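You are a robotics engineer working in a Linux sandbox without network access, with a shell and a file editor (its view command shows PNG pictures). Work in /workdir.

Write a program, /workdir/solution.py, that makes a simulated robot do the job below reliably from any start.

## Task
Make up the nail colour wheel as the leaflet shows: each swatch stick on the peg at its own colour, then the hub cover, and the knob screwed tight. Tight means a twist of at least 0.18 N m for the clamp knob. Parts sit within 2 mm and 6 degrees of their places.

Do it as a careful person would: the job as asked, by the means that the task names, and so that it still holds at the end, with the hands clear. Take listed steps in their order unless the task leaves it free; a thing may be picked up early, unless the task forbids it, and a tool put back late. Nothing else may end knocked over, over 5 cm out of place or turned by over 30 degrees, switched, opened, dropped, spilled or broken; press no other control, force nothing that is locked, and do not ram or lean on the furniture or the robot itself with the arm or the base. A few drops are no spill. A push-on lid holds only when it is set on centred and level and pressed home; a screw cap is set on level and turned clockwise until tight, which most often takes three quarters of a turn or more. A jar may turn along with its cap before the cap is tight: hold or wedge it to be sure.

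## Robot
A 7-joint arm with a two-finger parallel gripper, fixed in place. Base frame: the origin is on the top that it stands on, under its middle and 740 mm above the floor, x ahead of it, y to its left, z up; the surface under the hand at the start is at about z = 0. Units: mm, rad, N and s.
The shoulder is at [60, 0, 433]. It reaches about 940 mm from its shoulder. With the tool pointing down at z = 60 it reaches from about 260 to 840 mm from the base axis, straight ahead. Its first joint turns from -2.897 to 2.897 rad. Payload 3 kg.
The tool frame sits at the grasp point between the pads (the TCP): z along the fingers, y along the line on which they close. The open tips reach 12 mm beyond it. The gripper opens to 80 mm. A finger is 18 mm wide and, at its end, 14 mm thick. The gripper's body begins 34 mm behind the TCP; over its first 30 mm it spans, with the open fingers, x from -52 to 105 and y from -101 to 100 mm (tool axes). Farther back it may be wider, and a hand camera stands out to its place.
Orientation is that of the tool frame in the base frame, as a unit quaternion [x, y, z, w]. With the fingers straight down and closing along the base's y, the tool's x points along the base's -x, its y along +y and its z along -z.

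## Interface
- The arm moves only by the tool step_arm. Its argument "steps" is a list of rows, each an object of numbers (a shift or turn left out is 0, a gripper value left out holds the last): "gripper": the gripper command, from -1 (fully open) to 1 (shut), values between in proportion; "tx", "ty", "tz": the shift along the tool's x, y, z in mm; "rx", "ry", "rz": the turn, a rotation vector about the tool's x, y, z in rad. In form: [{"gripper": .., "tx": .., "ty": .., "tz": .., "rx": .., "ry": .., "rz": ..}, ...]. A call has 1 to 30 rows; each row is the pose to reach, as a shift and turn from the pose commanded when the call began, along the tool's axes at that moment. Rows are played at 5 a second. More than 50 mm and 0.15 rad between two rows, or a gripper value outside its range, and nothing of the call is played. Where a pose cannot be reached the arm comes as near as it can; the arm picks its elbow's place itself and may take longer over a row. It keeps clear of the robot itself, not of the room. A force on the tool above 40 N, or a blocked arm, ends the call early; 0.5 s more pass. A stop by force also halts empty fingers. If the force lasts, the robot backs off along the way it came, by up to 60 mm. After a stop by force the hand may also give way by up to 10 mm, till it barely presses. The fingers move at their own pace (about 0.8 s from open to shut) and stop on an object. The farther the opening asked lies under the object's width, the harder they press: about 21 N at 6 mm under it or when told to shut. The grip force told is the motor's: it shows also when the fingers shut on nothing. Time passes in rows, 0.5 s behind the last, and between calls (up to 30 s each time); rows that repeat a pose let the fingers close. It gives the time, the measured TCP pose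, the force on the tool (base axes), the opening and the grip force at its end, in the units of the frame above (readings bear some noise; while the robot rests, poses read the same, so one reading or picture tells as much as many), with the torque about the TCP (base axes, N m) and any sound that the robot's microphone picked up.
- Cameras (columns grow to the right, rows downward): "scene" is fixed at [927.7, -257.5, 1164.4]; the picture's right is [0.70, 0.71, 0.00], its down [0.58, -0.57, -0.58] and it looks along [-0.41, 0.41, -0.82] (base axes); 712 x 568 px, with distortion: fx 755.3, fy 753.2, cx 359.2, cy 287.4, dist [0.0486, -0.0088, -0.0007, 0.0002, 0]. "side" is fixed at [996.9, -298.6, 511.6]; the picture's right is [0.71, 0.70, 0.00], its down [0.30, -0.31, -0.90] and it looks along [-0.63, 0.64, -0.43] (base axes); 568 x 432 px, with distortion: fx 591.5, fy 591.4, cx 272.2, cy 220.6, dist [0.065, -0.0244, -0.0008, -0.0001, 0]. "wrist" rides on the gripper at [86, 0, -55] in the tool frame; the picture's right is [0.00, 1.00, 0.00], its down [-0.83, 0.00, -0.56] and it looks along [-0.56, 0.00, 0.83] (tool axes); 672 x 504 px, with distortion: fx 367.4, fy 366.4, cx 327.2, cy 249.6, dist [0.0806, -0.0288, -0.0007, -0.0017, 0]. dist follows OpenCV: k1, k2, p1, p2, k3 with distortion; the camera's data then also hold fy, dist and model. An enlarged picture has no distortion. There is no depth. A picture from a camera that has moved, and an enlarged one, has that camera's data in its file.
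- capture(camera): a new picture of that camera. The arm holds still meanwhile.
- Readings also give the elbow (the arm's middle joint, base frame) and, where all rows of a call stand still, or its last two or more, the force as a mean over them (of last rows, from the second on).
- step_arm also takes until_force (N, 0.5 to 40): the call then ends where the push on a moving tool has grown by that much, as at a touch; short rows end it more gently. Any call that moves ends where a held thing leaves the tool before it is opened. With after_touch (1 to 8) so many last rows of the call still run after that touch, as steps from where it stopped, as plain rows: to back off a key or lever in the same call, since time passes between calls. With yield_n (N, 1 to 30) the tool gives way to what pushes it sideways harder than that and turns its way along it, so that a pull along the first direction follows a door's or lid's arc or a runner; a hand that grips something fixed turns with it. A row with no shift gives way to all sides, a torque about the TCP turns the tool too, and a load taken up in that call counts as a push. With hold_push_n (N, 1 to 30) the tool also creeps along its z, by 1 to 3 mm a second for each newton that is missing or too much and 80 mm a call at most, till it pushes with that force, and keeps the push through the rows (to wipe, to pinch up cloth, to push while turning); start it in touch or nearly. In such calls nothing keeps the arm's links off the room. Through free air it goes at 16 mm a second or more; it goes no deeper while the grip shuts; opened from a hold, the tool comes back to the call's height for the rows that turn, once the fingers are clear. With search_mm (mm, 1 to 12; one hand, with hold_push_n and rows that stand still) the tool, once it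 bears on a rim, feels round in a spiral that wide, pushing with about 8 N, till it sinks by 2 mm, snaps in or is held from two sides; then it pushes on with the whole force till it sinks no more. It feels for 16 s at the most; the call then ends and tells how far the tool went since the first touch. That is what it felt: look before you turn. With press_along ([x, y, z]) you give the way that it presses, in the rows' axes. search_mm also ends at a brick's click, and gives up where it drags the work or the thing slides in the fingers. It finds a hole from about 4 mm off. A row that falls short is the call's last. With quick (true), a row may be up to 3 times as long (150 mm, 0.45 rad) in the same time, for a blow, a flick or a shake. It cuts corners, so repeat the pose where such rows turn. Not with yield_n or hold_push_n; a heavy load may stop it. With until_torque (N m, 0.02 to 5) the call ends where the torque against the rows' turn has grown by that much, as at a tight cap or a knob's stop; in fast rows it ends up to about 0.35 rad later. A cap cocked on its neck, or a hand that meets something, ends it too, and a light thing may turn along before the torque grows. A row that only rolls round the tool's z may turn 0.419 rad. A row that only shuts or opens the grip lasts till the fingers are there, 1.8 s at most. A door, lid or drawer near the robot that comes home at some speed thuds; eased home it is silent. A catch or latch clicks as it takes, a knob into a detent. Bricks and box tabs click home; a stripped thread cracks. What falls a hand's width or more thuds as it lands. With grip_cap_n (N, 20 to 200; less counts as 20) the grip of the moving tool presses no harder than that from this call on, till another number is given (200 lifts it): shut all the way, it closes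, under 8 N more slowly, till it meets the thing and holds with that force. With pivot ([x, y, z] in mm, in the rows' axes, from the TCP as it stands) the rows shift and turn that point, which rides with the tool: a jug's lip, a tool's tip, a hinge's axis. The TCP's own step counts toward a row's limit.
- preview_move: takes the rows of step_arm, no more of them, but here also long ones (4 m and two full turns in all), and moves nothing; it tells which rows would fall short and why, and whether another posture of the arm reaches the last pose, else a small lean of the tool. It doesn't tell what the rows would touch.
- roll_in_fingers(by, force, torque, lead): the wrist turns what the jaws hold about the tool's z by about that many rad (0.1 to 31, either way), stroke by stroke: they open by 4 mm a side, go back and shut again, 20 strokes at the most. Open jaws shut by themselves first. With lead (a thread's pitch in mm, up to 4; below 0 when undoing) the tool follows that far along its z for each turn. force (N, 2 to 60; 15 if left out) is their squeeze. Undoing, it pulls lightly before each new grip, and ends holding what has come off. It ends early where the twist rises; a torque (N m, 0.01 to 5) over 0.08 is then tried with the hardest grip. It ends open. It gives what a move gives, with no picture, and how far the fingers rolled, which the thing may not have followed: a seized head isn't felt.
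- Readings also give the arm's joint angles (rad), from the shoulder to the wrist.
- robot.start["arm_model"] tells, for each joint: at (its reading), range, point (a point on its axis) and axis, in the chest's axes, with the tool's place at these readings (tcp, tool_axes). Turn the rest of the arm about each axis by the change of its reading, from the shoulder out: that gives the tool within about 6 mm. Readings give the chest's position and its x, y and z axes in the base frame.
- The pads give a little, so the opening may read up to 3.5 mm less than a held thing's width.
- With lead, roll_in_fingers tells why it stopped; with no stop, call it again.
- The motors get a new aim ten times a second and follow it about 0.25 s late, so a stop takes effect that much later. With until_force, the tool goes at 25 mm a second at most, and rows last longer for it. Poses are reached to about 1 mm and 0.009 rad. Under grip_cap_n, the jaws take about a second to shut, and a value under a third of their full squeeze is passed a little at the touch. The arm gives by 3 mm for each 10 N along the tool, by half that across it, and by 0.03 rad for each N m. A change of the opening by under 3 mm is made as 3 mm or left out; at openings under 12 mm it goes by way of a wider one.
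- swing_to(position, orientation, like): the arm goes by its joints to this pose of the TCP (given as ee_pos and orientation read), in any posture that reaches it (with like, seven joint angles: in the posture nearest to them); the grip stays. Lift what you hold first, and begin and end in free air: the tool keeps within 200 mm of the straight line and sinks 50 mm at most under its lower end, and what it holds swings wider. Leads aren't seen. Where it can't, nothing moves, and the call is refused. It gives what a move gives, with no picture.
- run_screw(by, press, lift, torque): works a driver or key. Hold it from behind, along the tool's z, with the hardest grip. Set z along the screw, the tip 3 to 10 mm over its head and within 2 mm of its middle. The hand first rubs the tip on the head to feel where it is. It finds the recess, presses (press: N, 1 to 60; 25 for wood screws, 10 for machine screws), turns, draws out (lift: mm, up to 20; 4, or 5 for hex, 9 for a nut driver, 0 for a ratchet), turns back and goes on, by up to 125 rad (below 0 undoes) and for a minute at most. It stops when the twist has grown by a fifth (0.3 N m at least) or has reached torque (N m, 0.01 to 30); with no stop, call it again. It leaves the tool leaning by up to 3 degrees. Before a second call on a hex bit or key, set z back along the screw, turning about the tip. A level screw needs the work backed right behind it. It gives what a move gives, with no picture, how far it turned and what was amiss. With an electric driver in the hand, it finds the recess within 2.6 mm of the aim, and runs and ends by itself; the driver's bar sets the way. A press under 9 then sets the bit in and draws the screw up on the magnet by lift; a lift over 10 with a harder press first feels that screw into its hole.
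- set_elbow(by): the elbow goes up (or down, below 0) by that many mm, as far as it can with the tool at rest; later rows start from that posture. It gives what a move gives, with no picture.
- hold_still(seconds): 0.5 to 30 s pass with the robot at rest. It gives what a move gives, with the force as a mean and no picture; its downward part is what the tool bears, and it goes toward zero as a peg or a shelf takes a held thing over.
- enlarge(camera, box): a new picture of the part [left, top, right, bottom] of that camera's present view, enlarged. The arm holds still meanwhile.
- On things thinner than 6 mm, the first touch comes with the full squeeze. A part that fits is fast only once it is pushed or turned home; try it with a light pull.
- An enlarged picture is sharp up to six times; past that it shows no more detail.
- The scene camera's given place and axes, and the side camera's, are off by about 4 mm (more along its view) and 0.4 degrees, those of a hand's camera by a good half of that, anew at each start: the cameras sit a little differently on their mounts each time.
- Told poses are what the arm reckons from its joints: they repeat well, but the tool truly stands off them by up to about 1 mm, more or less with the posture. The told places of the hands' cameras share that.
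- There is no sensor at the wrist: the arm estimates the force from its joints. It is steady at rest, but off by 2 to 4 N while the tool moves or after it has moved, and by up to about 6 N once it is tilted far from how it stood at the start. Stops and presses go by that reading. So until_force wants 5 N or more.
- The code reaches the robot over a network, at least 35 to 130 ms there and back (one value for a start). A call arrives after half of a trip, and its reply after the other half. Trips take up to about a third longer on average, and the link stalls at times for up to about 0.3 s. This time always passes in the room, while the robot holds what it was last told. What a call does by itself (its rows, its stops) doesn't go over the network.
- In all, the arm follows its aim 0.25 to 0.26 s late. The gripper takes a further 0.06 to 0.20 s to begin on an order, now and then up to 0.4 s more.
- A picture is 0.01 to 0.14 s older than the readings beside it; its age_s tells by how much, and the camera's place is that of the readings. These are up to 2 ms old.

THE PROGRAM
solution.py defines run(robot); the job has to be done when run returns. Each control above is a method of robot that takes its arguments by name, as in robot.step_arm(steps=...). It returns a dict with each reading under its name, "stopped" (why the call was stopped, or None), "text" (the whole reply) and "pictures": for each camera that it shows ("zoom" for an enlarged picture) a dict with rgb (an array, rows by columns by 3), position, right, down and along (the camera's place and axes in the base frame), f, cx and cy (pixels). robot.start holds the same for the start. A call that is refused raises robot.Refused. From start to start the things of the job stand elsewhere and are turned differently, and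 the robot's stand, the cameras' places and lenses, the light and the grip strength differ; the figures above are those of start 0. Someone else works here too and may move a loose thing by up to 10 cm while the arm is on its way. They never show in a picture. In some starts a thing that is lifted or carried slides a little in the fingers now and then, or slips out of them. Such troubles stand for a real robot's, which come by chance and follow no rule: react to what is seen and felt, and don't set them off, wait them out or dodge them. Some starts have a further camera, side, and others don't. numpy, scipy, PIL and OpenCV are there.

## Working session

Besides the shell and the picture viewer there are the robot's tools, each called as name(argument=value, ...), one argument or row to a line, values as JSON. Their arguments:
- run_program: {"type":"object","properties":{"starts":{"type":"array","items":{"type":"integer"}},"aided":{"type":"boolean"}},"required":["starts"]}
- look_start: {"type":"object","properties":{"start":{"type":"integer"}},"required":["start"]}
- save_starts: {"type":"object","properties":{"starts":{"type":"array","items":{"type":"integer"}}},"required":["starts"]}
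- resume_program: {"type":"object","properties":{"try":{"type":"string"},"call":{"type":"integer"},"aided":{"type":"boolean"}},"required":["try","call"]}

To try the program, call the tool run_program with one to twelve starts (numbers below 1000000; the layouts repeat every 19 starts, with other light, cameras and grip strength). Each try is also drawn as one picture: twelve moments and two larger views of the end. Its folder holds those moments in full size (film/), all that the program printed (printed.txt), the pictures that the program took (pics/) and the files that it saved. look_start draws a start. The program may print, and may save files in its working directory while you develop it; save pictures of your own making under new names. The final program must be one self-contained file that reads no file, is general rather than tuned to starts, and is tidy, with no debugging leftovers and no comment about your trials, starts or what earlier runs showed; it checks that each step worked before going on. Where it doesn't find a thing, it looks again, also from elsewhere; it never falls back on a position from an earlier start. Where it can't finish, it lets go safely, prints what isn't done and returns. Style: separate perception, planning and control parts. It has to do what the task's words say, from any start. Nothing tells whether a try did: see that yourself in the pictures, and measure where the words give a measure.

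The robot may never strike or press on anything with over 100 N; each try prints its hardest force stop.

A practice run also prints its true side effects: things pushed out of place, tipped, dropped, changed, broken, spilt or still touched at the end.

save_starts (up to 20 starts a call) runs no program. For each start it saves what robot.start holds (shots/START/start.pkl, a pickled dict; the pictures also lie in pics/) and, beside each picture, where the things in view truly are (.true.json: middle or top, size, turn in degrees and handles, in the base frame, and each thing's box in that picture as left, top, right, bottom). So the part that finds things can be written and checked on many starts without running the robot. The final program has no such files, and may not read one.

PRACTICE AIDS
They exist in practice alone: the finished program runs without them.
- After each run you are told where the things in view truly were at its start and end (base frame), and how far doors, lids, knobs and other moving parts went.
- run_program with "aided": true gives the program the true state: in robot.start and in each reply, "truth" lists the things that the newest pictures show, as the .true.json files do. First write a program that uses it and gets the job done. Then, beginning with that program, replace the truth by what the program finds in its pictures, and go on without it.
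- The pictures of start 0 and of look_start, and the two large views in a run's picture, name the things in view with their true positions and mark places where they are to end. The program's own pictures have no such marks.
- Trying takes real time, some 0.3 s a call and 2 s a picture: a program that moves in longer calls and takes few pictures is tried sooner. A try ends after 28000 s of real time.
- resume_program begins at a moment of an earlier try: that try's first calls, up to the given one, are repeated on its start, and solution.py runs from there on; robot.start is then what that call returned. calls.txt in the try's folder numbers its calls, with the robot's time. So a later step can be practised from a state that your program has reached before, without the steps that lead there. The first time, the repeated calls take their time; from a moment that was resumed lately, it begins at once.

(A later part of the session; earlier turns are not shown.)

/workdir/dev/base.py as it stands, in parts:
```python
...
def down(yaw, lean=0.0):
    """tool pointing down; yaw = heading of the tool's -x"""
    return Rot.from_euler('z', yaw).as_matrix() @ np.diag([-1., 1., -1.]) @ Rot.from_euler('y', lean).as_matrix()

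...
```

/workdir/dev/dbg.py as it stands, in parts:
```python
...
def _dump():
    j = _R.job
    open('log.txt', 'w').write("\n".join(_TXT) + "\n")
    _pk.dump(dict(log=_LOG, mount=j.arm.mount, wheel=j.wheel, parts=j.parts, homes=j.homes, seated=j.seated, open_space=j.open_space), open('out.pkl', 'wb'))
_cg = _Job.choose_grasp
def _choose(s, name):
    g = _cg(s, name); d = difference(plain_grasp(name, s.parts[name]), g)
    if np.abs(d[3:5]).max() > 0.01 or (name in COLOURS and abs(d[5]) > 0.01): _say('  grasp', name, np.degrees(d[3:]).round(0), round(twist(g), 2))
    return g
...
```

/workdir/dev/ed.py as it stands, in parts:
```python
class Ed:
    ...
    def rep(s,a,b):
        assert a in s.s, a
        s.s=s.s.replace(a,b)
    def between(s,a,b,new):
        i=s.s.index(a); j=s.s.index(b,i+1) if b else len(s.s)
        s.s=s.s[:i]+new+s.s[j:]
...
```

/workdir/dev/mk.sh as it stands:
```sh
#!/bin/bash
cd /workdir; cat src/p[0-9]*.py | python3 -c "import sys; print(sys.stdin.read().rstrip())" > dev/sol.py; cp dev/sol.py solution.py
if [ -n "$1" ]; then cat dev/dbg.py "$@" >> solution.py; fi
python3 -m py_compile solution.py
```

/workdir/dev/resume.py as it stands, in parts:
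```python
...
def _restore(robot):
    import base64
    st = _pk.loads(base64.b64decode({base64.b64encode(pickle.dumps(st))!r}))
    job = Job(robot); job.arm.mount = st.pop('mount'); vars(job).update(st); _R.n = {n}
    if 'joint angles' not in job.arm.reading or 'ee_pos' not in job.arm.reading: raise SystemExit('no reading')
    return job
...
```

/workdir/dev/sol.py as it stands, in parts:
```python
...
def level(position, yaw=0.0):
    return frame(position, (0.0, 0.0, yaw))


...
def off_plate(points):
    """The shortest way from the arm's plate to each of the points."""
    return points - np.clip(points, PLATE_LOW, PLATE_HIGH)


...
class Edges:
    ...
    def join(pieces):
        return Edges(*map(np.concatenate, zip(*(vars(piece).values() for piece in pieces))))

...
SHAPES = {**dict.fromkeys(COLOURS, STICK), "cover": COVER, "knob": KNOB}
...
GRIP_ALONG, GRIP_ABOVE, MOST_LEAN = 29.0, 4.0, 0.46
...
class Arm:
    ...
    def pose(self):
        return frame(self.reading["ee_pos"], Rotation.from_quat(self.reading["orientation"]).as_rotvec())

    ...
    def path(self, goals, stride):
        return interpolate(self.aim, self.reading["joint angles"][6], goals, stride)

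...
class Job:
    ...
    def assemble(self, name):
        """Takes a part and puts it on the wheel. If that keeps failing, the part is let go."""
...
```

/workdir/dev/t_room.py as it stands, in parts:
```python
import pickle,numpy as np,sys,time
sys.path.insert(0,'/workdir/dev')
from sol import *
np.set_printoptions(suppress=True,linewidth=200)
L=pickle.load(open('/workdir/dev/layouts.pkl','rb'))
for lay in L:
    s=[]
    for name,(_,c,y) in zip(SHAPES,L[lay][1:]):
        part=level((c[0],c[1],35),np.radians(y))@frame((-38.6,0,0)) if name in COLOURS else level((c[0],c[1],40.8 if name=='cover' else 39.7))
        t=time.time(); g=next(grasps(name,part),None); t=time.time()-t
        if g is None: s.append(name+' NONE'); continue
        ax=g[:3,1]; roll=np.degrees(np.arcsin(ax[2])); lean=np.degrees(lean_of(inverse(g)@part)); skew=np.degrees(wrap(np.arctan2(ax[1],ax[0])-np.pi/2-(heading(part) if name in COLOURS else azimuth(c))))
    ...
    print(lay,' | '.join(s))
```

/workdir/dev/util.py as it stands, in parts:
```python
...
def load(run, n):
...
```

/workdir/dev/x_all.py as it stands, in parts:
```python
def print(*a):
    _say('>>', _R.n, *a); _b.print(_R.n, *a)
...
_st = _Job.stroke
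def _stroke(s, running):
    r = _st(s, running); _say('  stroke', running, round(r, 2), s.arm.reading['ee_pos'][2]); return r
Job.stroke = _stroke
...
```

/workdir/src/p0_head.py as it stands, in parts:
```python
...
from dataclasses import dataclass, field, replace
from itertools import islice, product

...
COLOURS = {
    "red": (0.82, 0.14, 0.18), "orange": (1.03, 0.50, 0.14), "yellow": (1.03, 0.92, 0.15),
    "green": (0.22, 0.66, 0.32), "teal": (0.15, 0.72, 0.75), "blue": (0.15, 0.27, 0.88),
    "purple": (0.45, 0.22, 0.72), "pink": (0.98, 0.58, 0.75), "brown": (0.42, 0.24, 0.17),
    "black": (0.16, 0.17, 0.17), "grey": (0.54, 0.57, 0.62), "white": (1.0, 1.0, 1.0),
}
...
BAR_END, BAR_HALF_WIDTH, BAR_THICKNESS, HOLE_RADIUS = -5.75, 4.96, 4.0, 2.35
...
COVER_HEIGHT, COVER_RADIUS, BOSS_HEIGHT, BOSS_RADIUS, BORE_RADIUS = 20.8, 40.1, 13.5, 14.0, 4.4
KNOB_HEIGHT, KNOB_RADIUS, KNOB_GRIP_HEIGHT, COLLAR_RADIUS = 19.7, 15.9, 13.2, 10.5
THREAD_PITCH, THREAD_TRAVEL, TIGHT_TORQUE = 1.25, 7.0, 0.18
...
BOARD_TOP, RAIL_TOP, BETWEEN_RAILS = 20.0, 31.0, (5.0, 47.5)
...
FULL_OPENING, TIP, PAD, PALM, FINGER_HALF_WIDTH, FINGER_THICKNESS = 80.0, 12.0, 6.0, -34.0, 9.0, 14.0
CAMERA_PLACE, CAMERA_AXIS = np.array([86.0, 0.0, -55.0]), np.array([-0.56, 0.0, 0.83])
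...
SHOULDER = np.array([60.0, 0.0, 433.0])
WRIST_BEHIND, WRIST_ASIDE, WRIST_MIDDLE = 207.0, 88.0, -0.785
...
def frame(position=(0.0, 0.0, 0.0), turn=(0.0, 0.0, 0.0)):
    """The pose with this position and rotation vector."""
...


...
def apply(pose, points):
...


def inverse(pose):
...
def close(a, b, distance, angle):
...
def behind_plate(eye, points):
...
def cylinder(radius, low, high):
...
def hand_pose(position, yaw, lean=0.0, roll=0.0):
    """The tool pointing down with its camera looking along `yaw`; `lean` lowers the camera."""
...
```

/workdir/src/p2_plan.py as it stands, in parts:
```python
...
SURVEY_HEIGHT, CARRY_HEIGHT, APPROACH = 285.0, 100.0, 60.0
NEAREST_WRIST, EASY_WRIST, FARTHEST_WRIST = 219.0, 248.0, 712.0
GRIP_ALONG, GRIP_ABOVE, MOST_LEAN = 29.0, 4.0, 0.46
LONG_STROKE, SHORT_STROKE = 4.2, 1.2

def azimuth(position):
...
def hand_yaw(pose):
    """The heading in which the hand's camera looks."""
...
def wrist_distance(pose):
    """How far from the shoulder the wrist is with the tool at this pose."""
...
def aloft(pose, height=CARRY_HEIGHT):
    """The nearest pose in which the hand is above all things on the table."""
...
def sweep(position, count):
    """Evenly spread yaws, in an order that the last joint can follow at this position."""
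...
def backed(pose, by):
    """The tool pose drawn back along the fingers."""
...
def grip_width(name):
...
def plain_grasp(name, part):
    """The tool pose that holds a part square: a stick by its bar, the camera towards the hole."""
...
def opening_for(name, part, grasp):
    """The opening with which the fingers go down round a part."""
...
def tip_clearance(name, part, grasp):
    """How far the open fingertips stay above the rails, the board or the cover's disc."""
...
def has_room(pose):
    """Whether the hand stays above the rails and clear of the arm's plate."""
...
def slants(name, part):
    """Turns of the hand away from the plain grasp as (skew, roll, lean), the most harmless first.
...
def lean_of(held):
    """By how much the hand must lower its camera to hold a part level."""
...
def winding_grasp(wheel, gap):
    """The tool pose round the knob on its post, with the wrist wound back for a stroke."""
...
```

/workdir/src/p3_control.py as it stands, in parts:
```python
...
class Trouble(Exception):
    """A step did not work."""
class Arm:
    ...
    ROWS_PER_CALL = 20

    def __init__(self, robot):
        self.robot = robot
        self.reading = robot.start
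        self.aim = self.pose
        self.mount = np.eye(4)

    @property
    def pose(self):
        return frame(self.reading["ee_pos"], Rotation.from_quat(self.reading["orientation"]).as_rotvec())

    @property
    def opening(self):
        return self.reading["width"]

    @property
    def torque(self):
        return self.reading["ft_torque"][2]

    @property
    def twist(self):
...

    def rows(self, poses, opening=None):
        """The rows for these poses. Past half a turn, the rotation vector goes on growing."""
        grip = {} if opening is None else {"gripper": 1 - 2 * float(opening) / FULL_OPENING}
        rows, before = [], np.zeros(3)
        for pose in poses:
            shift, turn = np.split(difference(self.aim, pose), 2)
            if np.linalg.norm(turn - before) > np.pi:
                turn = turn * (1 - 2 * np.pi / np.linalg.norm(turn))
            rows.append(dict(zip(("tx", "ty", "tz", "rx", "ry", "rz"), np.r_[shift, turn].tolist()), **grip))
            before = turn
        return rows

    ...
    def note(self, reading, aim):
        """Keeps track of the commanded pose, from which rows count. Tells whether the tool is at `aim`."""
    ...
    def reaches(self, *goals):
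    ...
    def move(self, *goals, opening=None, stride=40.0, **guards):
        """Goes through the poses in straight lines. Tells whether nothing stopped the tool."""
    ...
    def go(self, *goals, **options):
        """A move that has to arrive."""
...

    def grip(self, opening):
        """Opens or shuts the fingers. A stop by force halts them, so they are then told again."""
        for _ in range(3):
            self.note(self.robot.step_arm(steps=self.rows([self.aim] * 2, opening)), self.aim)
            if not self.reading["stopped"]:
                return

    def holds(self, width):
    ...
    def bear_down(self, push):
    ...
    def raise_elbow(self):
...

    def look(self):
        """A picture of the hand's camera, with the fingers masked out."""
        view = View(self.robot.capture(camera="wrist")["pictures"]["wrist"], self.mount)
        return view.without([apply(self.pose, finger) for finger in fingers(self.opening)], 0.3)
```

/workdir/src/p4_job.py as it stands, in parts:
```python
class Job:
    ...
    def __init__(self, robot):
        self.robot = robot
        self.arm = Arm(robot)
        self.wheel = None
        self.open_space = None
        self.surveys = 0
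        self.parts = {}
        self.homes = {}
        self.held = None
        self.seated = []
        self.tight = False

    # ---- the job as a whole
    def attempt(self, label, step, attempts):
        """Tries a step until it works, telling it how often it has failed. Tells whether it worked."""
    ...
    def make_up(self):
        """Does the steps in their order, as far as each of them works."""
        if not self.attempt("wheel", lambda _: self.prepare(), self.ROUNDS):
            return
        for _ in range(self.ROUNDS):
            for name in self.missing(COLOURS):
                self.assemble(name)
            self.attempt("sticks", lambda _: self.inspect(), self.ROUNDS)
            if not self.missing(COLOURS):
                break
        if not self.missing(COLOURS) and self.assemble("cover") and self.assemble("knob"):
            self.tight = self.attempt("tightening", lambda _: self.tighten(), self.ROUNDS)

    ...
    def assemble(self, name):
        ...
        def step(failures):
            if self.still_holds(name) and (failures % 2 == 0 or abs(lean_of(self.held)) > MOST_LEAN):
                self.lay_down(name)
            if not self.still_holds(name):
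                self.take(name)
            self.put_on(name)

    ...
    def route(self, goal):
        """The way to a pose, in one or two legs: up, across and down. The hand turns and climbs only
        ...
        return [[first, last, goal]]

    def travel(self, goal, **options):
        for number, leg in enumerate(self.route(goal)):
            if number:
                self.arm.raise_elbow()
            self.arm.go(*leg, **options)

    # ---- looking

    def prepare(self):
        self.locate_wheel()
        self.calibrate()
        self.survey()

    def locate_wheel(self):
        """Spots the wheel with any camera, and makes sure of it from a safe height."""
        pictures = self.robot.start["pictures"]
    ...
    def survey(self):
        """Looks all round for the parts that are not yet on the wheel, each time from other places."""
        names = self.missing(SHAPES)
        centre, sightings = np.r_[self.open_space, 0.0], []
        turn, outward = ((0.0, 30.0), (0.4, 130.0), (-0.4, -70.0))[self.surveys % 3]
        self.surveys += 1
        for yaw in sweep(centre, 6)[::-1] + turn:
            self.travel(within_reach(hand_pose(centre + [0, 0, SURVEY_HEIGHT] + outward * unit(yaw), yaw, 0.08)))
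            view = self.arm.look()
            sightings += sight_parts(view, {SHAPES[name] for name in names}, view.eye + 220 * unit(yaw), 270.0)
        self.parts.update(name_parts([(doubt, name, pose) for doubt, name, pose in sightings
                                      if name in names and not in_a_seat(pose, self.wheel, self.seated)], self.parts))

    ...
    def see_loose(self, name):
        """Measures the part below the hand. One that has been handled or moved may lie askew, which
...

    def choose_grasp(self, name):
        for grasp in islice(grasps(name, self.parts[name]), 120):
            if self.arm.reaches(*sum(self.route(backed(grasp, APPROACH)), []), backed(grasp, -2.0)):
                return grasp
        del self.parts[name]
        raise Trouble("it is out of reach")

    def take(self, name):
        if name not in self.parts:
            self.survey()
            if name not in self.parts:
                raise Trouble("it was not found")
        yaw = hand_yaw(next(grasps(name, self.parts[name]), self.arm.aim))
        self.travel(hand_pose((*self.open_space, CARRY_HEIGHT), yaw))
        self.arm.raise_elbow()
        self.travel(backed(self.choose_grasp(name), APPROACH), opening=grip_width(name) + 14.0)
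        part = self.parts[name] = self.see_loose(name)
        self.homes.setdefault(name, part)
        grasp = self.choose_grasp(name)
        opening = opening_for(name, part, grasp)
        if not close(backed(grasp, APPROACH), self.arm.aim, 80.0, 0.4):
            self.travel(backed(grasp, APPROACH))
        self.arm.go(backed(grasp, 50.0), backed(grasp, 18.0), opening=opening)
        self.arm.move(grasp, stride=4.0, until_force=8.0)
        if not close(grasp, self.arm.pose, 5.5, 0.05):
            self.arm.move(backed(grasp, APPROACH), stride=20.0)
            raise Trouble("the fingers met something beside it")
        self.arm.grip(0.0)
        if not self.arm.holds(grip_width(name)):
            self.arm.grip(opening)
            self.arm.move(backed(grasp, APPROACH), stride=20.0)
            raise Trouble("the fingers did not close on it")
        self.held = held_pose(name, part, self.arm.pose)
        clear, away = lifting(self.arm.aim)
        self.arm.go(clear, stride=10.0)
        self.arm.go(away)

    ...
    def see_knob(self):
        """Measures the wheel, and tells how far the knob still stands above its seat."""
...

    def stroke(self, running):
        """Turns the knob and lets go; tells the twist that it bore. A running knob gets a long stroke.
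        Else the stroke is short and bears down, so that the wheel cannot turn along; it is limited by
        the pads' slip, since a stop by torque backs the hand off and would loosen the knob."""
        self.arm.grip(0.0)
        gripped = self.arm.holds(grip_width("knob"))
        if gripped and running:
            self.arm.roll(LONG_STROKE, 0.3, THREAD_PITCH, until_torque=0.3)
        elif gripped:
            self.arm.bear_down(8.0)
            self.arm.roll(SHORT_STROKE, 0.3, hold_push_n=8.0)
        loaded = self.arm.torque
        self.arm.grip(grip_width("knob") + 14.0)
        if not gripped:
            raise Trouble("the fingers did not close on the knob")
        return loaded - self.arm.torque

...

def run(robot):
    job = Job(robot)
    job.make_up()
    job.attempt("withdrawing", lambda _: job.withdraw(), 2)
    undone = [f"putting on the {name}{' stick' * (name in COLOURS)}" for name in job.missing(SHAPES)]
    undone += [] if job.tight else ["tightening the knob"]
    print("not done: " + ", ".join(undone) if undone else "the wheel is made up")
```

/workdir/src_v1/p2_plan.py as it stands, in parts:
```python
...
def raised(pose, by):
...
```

View /workdir/runs/026_start1/film.png

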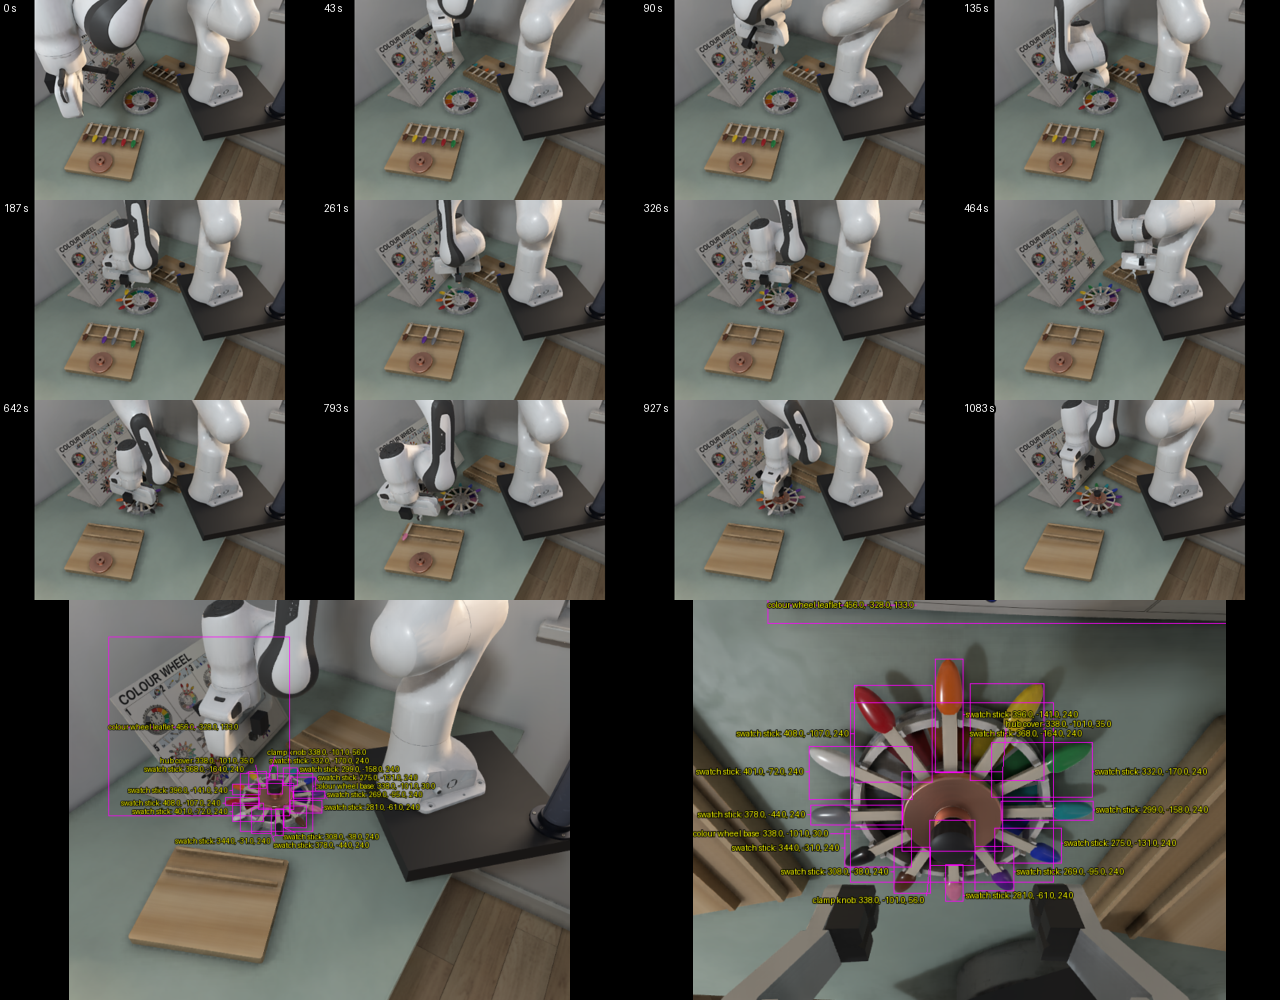

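```bash
cd /workdir && cat dev/ed.py && cat > /tmp/e1.py <<'E'
import sys; sys.path.insert(0,'/workdir/dev')
from ed import Ed
with Ed('p2_plan.py') as e:
    e.between('def tip_clearance(', 'def has_room(', '''def tip_clearance(name, part, grasp):
    """How far the open fingers stay above the rails, the board or the cover's disc."""
    gap = opening_for(name, part, grasp) / 2
    tips = list(product(np.linspace(-FINGER_HALF_WIDTH, FINGER_HALF_WIDTH, 4),
                        (-gap - FINGER_THICKNESS, -gap, gap, gap + FINGER_THICKNESS), TIP - np.arange(0.0, 13.0, 3.0)))
    x, _, z = apply(inverse(part) @ grasp, tips).T
    if name in COLOURS:
        free = (x > BETWEEN_RAILS[0]) & (x < BETWEEN_RAILS[1])
        return np.min(z + BAR_THICKNESS + (RAIL_TOP - BOARD_TOP) * free)
    return z.min() + (BOSS_HEIGHT if name == "cover" else KNOB_HEIGHT)


def bite(part, grasp):
    """How far below a part's top the shut fingers reach."""
    return -apply(inverse(part) @ grasp, [(side * FINGER_HALF_WIDTH, 0, TIP) for side in (-1, 1)])[:, 2].min()


def in_sight(name, part, hand):
    """Whether the arm's plate leaves enough of a part to be seen from this tool pose."""
    marks = [(0.0, 0.0, 0.0), (70.0, 0.0, 0.0)] if name in COLOURS else cylinder(BOSS_RADIUS, -BOSS_HEIGHT, 0.0)
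    return not behind_plate(apply(hand, CAMERA_PLACE), apply(part, marks)).any()


''')
    e.between('def grasps(', 'def lean_of(', '''def way_in(grasp):
    """The poses that lead to a grasp: along the fingers at first, and at last straight down."""
    return backed(grasp, APPROACH), raised(backed(grasp, 25.0), 12.0), raised(grasp, 18.0)


def grasps(name, part):
    """Tool poses that take a part, and on the way to which the camera sees it, the plainest first."""
    for (skew, roll, lean), along in product(slants(name, part), (0.0, -4.0, 4.0) if name in COLOURS else (0.0,)):
        grasp = plain_grasp(name, part) @ frame((-along, 0, PAD), (0, 0, -skew)) @ frame(turn=(roll, 0, 0)) \\
            @ frame(turn=(0, -lean, 0)) @ frame((0, 0, -PAD))
        grasp = raised(grasp, max(0.0, 1.1 - tip_clearance(name, part, grasp)))
        if (bite(part, grasp) > (6.0 if name in COLOURS else 9.0)
                and NEAREST_WRIST + 5.0 < wrist_distance(grasp) < FARTHEST_WRIST
                and all(map(has_room, (grasp, *way_in(grasp)))) and in_sight(name, part, backed(grasp, APPROACH))):
            yield grasp


''')
E
python3 /tmp/e1.py && dev/mk.sh && python3 dev/t_room.py
```

```text
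class Ed:
    def __init__(s,p): s.p='/workdir/src/'+p; s.s=open(s.p).read()
    def __enter__(s): return s
    def __exit__(s,t,*a):
        if t is None: open(s.p,'w').write(s.s)
    def rep(s,a,b):
        assert a in s.s, a
        s.s=s.s.replace(a,b)
    def between(s,a,b,new):
        i=s.s.index(a); j=s.s.index(b,i+1) if b else len(s.s)
        s.s=s.s[:i]+new+s.s[j:]
    def add(s,t): s.s=s.s.rstrip()+'\n\n\n'+t.strip('\n')+'\n\n\n'
0 cover s0 r-0 l-15 z42.3 o38 0.0s
1 blue s25 r-15 l0 z40.3 o31 0.1s | pink s25 r-15 l-25 z42.9 o31 0.5s | white s5 r-0 l0 z39.0 o22 0.0s
2 red s5 r-0 l0 z39.0 o22 0.0s | cover s0 r-0 l-15 z42.3 o38 0.0s
3 cover s-150 r0 l0 z40.5 o38 0.0s
4 cover s-150 r0 l0 z40.5 o38 0.0s
5 cover s0 r-0 l-15 z42.3 o38 0.0s | knob s-60 r15 l0 z41.7 o42 0.0s
6 red s10 r-0 l5 z39.0 o23 0.0s | green s0 r0 l15 z38.8 o20 0.0s | cover s-150 r0 l0 z40.5 o38 0.0s
7 cover s-180 r0 l-0 z40.5 o38 0.0s
8 cover s-150 r0 l10 z41.8 o38 0.0s
9 red s15 r-0 l0 z39.0 o25 0.0s | green s5 r-0 l15 z38.8 o22 0.1s | cover s-30 r-0 l-15 z42.3 o38 0.0s
10 cover s30 r-0 l-0 z40.5 o38 0.0s | knob s-60 r5 l0 z37.2 o42 0.0s
11 cover s0 r-0 l-20 z42.8 o38 0.0s
12 cover s-150 r0 l5 z41.1 o38 0.0s
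13 cover s-150 r0 l0 z40.5 o38 0.0s
14 cover s0 r-0 l-20 z42.8 o38 0.0s
15 cover s0 r-0 l-15 z42.3 o38 0.0s | knob s-90 r5 l0 z37.2 o42 0.0s
16 cover s0 r-0 l-15 z42.3 o38 0.0s | knob s-30 r5 l0 z37.2 o42 0.0s
17 cover s0 r-0 l-15 z42.3 o38 0.0s
18 cover s30 r-0 l-0 z40.5 o38 0.0s | knob s-60 r5 l0 z37.2 o42 0.0s
```

```bash
cd /workdir && cat > dev/t_pert.py <<'E'
import pickle,numpy as np,sys,time
sys.path.insert(0,'/workdir/dev')
from sol import *
L=pickle.load(open('/workdir/dev/layouts.pkl','rb'))
rng=np.random.default_rng(0)
A=float(sys.argv[1])
for lay in L:
    s=[]
    for name,(_,c,y) in zip(SHAPES,L[lay][1:]):
        part=level((c[0],c[1],35),np.radians(y))@frame((-38.6,0,0)) if name in COLOURS else level((c[0],c[1],40.8 if name=='cover' else 39.7))
        if np.linalg.norm(off_plate(np.array([c[0],c[1],80.])))>110: continue
        none=0; steep=0
        for k in range(16):
            p=frame((A*np.cos(k*np.pi/8),A*np.sin(k*np.pi/8),rng.uniform(-1,1)))@part@level((0,0,0),rng.uniform(-.02,.02))
            g=next(grasps(name,p),None)
            if g is None: none+=1
            elif abs(lean_of(inverse(g)@p))>MOST_LEAN: steep+=1
        if none or steep: s.append(f"{name} none {none} steep {steep}")
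    if s: print(lay,' | '.join(s))
E
python3 dev/t_pert.py 3; echo; python3 dev/t_pert.py 12
```

```text
1 pink none 0 steep 2

1 pink none 0 steep 6
11 cover none 0 steep 5
14 cover none 0 steep 3
```

```bash
cd /workdir && cat > /tmp/e2.py <<'E'
import sys; sys.path.insert(0,'/workdir/dev')
from ed import Ed
with Ed('p0_head.py') as e:
    e.rep("from itertools import islice, product", "from itertools import chain, islice, product")
with Ed('p3_control.py') as e:
    e.rep('''    def rows(self, poses, opening=None):''', '''    @property
    def flipped(self):
        """Whether the upper arm has rolled over, which costs the hand some of its reach."""
        return abs(self.reading["joint angles"][2]) > np.pi / 2

    def rows(self, poses, opening=None):''')
    e.rep('''    def grip(self, opening):''', '''    def grip(self, opening, **options):''')
    e.rep('''self.rows([self.aim] * 2, opening)), self.aim)''', '''self.rows([self.aim] * 2, opening), **options), self.aim)''')
    e.rep('''    def look(self):''', '''    def unflip(self):
        """Swings the arm into the posture in which its shoulder faces the tool."""
        posture = [azimuth(self.aim[:3, 3]), 0.0, 0.0, 2.4, 0.0, 0.8, -twist(self.aim)]
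        self.note(self.robot.swing_to(position=self.reading["ee_pos"], orientation=self.reading["orientation"],
                                      like=posture), self.aim)

    def look(self):''')
with Ed('p4_job.py') as e:
    e.rep('''        self.tight = False
''', '''        self.twists = []
        self.tight = False
''')
    e.rep('''self.attempt("tightening", lambda _: self.tighten(), self.ROUNDS)''', '''self.attempt("tightening", self.tighten, self.ATTEMPTS)''')
    e.rep('''                self.take(name)
''', '''                self.take(name, failures)
''')
    e.rep('''    # ---- looking
''', '''    def limber_up(self, yaw):
        """Brings the hand over the open space with the arm in its usual posture."""
        if self.arm.flipped:
            self.travel(hand_pose((*self.open_space, SHOULDER[2]), azimuth(self.open_space) - WRIST_MIDDLE))
            self.arm.unflip()
        self.travel(hand_pose((*self.open_space, CARRY_HEIGHT), yaw))
        self.arm.raise_elbow()

    # ---- looking
''')
    e.rep('''        turn, outward = ((0.0, 30.0), (0.4, 130.0), (-0.4, -70.0))[self.surveys % 3]''', '''        count, outward = ((6, 30.0), (5, 130.0), (6, -70.0))[self.surveys % 3]''')
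    e.rep('''sweep(centre, 6)[::-1] + turn:''', '''sweep(centre, count)[::-1]:''')
    e.between('    def choose_grasp(', '        self.arm.grip(0.0)\n        if not self.arm.holds', '''    def choose_grasp(self, name, failures):
        """The plainest grasp that the arm reaches. After failures, the first few are put last."""
        options = grasps(name, self.parts[name])
        tried = list(islice(options, 4 * failures))
        for grasp in chain(islice(options, 120), tried):
            if self.arm.reaches(*sum(self.route(backed(grasp, APPROACH)), []), *way_in(grasp), raised(grasp, -2.0)):
                return grasp
        del self.parts[name]
        raise Trouble("it is out of reach")

    def take(self, name, failures):
        if name not in self.parts:
            self.survey()
            if name not in self.parts:
                raise Trouble("it was not found")
        self.limber_up(hand_yaw(next(grasps(name, self.parts[name]), self.arm.aim)))
        self.travel(backed(self.choose_grasp(name, failures), APPROACH), opening=grip_width(name) + 14.0)
        part = self.parts[name] = self.see_loose(name)
        self.homes.setdefault(name, part)
        grasp = self.choose_grasp(name, failures)
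        opening, way = opening_for(name, part, grasp), way_in(grasp)
        if not close(way[0], self.arm.aim, 80.0, 0.4):
            self.travel(way[0])
        self.arm.go(*way, opening=opening)
        self.arm.move(grasp, stride=4.0, until_force=8.0)
        if not close(grasp, self.arm.pose, 5.5, 0.05):
            self.arm.move(*way[::-1], stride=20.0)
            raise Trouble("the fingers met something beside it")
''')
    e.rep('''            self.arm.move(backed(grasp, APPROACH), stride=20.0)
            raise Trouble("the fingers did not close on it")''', '''            self.arm.move(*way[::-1], stride=20.0)
            raise Trouble("the fingers did not close on it")''')
    e.between('    def stroke(', '\n\ndef run(', '''    def stroke(self, running, push):
        """Turns the knob and lets go; tells the twist that it bore. A running knob gets a long stroke.
        Else the stroke is short and bears down, so that the wheel cannot turn along; it is limited by
        the pads' slip, since a stop by torque backs the hand off and would loosen the knob."""
        self.arm.grip(0.0, grip_cap_n=KNOB_SQUEEZE)
        gripped = self.arm.holds(grip_width("knob"))
        if gripped and running:
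            self.arm.roll(LONG_STROKE, 0.3, THREAD_PITCH, until_torque=0.3)
        elif gripped:
            self.arm.bear_down(push)
            self.arm.roll(SHORT_STROKE, 0.3, hold_push_n=push)
        loaded = self.arm.torque
        self.arm.grip(grip_width("knob") + 14.0)
        if not gripped:
            raise Trouble("the fingers did not close on the knob")
        return loaded - self.arm.torque

    def tighten(self, failures):
        """Screws the knob down until it has borne more than the twist asked for over three strokes.
        After a failure, such as the wheel's turning along, it bears down harder."""
        self.travel(aloft(winding_grasp(self.wheel, 0.0)), opening=grip_width("knob") + 14.0)
        gap, running = self.see_knob(), not self.twists
        for _ in range(self.STROKES):
            if gap < 1.0 and len(self.twists) == 3 and np.mean(self.twists) > 1.2 * TIGHT_TORQUE:
                print(f"the knob bore a twist of {np.mean(self.twists):.2f} N m")
                return
            self.arm.go(winding_grasp(self.wheel, gap))
            running = running and gap > 0.0
            borne = self.stroke(running, min(8.0 + 4.0 * failures, 16.0))
            self.twists = [*self.twists[-2:], borne] if not running and gap < 1.0 else []
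            self.arm.roll(self.arm.twist + WRIST_MIDDLE - LONG_STROKE / 2, 0.4)
            before, gap = gap, self.see_knob()
            running = before - gap > 0.4 or (gap > 1.0 and not running)
        raise Trouble("the knob did not get tight")
''')
with Ed('p2_plan.py') as e:
    e.rep("LONG_STROKE, SHORT_STROKE = 4.2, 1.2", "LONG_STROKE, SHORT_STROKE, KNOB_SQUEEZE = 4.2, 1.2, 26.0")
E
python3 /tmp/e2.py && sed -i 's/def _choose(s, name):/def _choose(s, name, f):/; s/g = _cg(s, name);/g = _cg(s, name, f);/' dev/dbg.py && sed -i 's/def _stroke(s, running):/def _stroke(s, running, push):/; s/r = _st(s, running);/r = _st(s, running, push);/' dev/x_all.py && dev/mk.sh dev/x_all.py && cat dev/resume.py
```

```text
"""usage: resume.py RUN N body.py : builds solution.py that restores the job's state as of picture N"""
import sys, pickle, glob, base64, subprocess
run, n, body = sys.argv[1], int(sys.argv[2]), sys.argv[3]
o = pickle.load(open(glob.glob(f'/workdir/runs/{run}*/out.pkl')[0], 'rb'))
l = [l for l in o['log'] if l['n'] >= n]
l = l[0] if l else dict(o, held=None)
st = dict(wheel=l['wheel'], held=l['held'], seated=l['seated'], parts=l['parts'], homes=o['homes'], open_space=o['open_space'], mount=o['mount'])
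src = f'''
def _restore(robot):
    import base64
    st = _pk.loads(base64.b64decode({base64.b64encode(pickle.dumps(st))!r}))
    job = Job(robot); job.arm.mount = st.pop('mount'); vars(job).update(st); _R.n = {n}
    if 'joint angles' not in job.arm.reading or 'ee_pos' not in job.arm.reading: raise SystemExit('no reading')
    return job
'''
open('/workdir/dev/_r.py', 'w').write(src)
subprocess.run(['/workdir/dev/mk.sh', 'dev/_r.py', body])
```

```bash
cd /workdir && cat > dev/b_flip.py <<'E'
def run(robot):
    job = _restore(robot)
    try:
        if 'purple' not in job.seated: job.seated.append('purple')
        print('joints', job.arm.reading['joint angles'])
        job.limber_up(0.0)
        print('joints', job.arm.reading['joint angles'], job.arm.reading['ee_pos'])
        job.assemble('pink')
        print(job.seated)
    finally: _dump()
E
python3 dev/resume.py 026_start6 274 dev/b_flip.py
```

```text
(no output)
```

resume_program(
  try="026_start6",
  call=273,
  aided=true,
)

```text
start 6: the program ran to its end; ended at 556 s after 36 calls; force stops 0; side effects: none; picture: runs/027_start6/film.png
truly, at the start (base frame, mm): colour wheel base middle [415.0, 280.0, 30.0], turned 11.0 degrees; swatch stick middle [190.0, 207.0, 34.0], turned 170.0 degrees; swatch stick middle [661.0, 312.0, 34.0], turned -12.0 degrees; swatch stick middle [210.0, 319.0, 34.0], turned 170.0 degrees; swatch stick middle [184.0, 170.0, 34.0], turned 170.0 degrees; swatch stick middle [677.0, 387.0, 34.0], turned -12.0 degrees; swatch stick middle [644.0, 238.0, 34.0], turned -12.0 degrees; swatch stick middle [203.0, 282.0, 34.0], turned 170.0 degrees; swatch stick middle [636.0, 201.0, 34.0], turned -12.0 degrees; swatch stick middle [216.0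, 357.0, 34.0], turned 170.0 degrees; swatch stick middle [669.0, 349.0, 34.0], turned -12.0 degrees; swatch stick middle [197.0, 244.0, 34.0], turned 170.0 degrees; swatch stick middle [653.0, 275.0, 34.0], turned -12.0 degrees; hub cover middle [87.0, 283.0, 31.0], turned 170.0 degrees; clamp knob middle [765.0, 250.0, 31.0], turned 168.0 degrees
truly, at the end (base frame, mm): colour wheel base middle [414.0, 280.0, 30.0], turned 10.0 degrees; swatch stick middle [401.0, 349.0, 24.0], turned 100.0 degrees; swatch stick middle [437.0, 346.0, 24.0], turned 70.0 degrees; swatch stick middle [466.0, 325.0, 24.0], turned 41.0 degrees; swatch stick middle [482.0, 293.0, 24.0], turned 11.0 degrees; swatch stick middle [480.0, 257.0, 24.0], turned -20.0 degrees; swatch stick middle [459.0, 227.0, 24.0], turned -50.0 degrees; swatch stick middle [427.0, 211.0, 24.0], turned -79.0 degrees; swatch stick middle [390.0, 214.0, 24.0], turned -110.0 degrees; swatch stick middle [216.0, 357.0, 34.0], turned 170.0 degrees; swatch stick middle [669.0, 349.0, 34.0], turned -12.0 degrees; swatch stick middle [197.0, 244.0, 34.0], turned 170.0 degrees; swatch stick middle [653.0, 275.0, 34.0], turned -12.0 degrees; hub cover middle [87.0, 283.0, 31.0], turned 170.0 degrees; clamp knob middle [765.0, 250.0, 31.0], turned 168.0 degrees; colour wheel parts board middle [148.0, 272.0, 16.0], turned -10.0 degrees
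274 joints [-1.379, -0.897, 2.185, 2.429, 1.405, 0.67, 1.035]
283 joints [0.682, 0.492, -0.003, 2.492, 0.026, 0.152, 0.648] [414.1, 283.3, 99.9]
310 ['red', 'orange', 'yellow', 'green', 'teal', 'blue', 'purple', 'pink']
```

```bash
cd /workdir && dev/mk.sh dev/x_all.py
```

```text
(no output)
```

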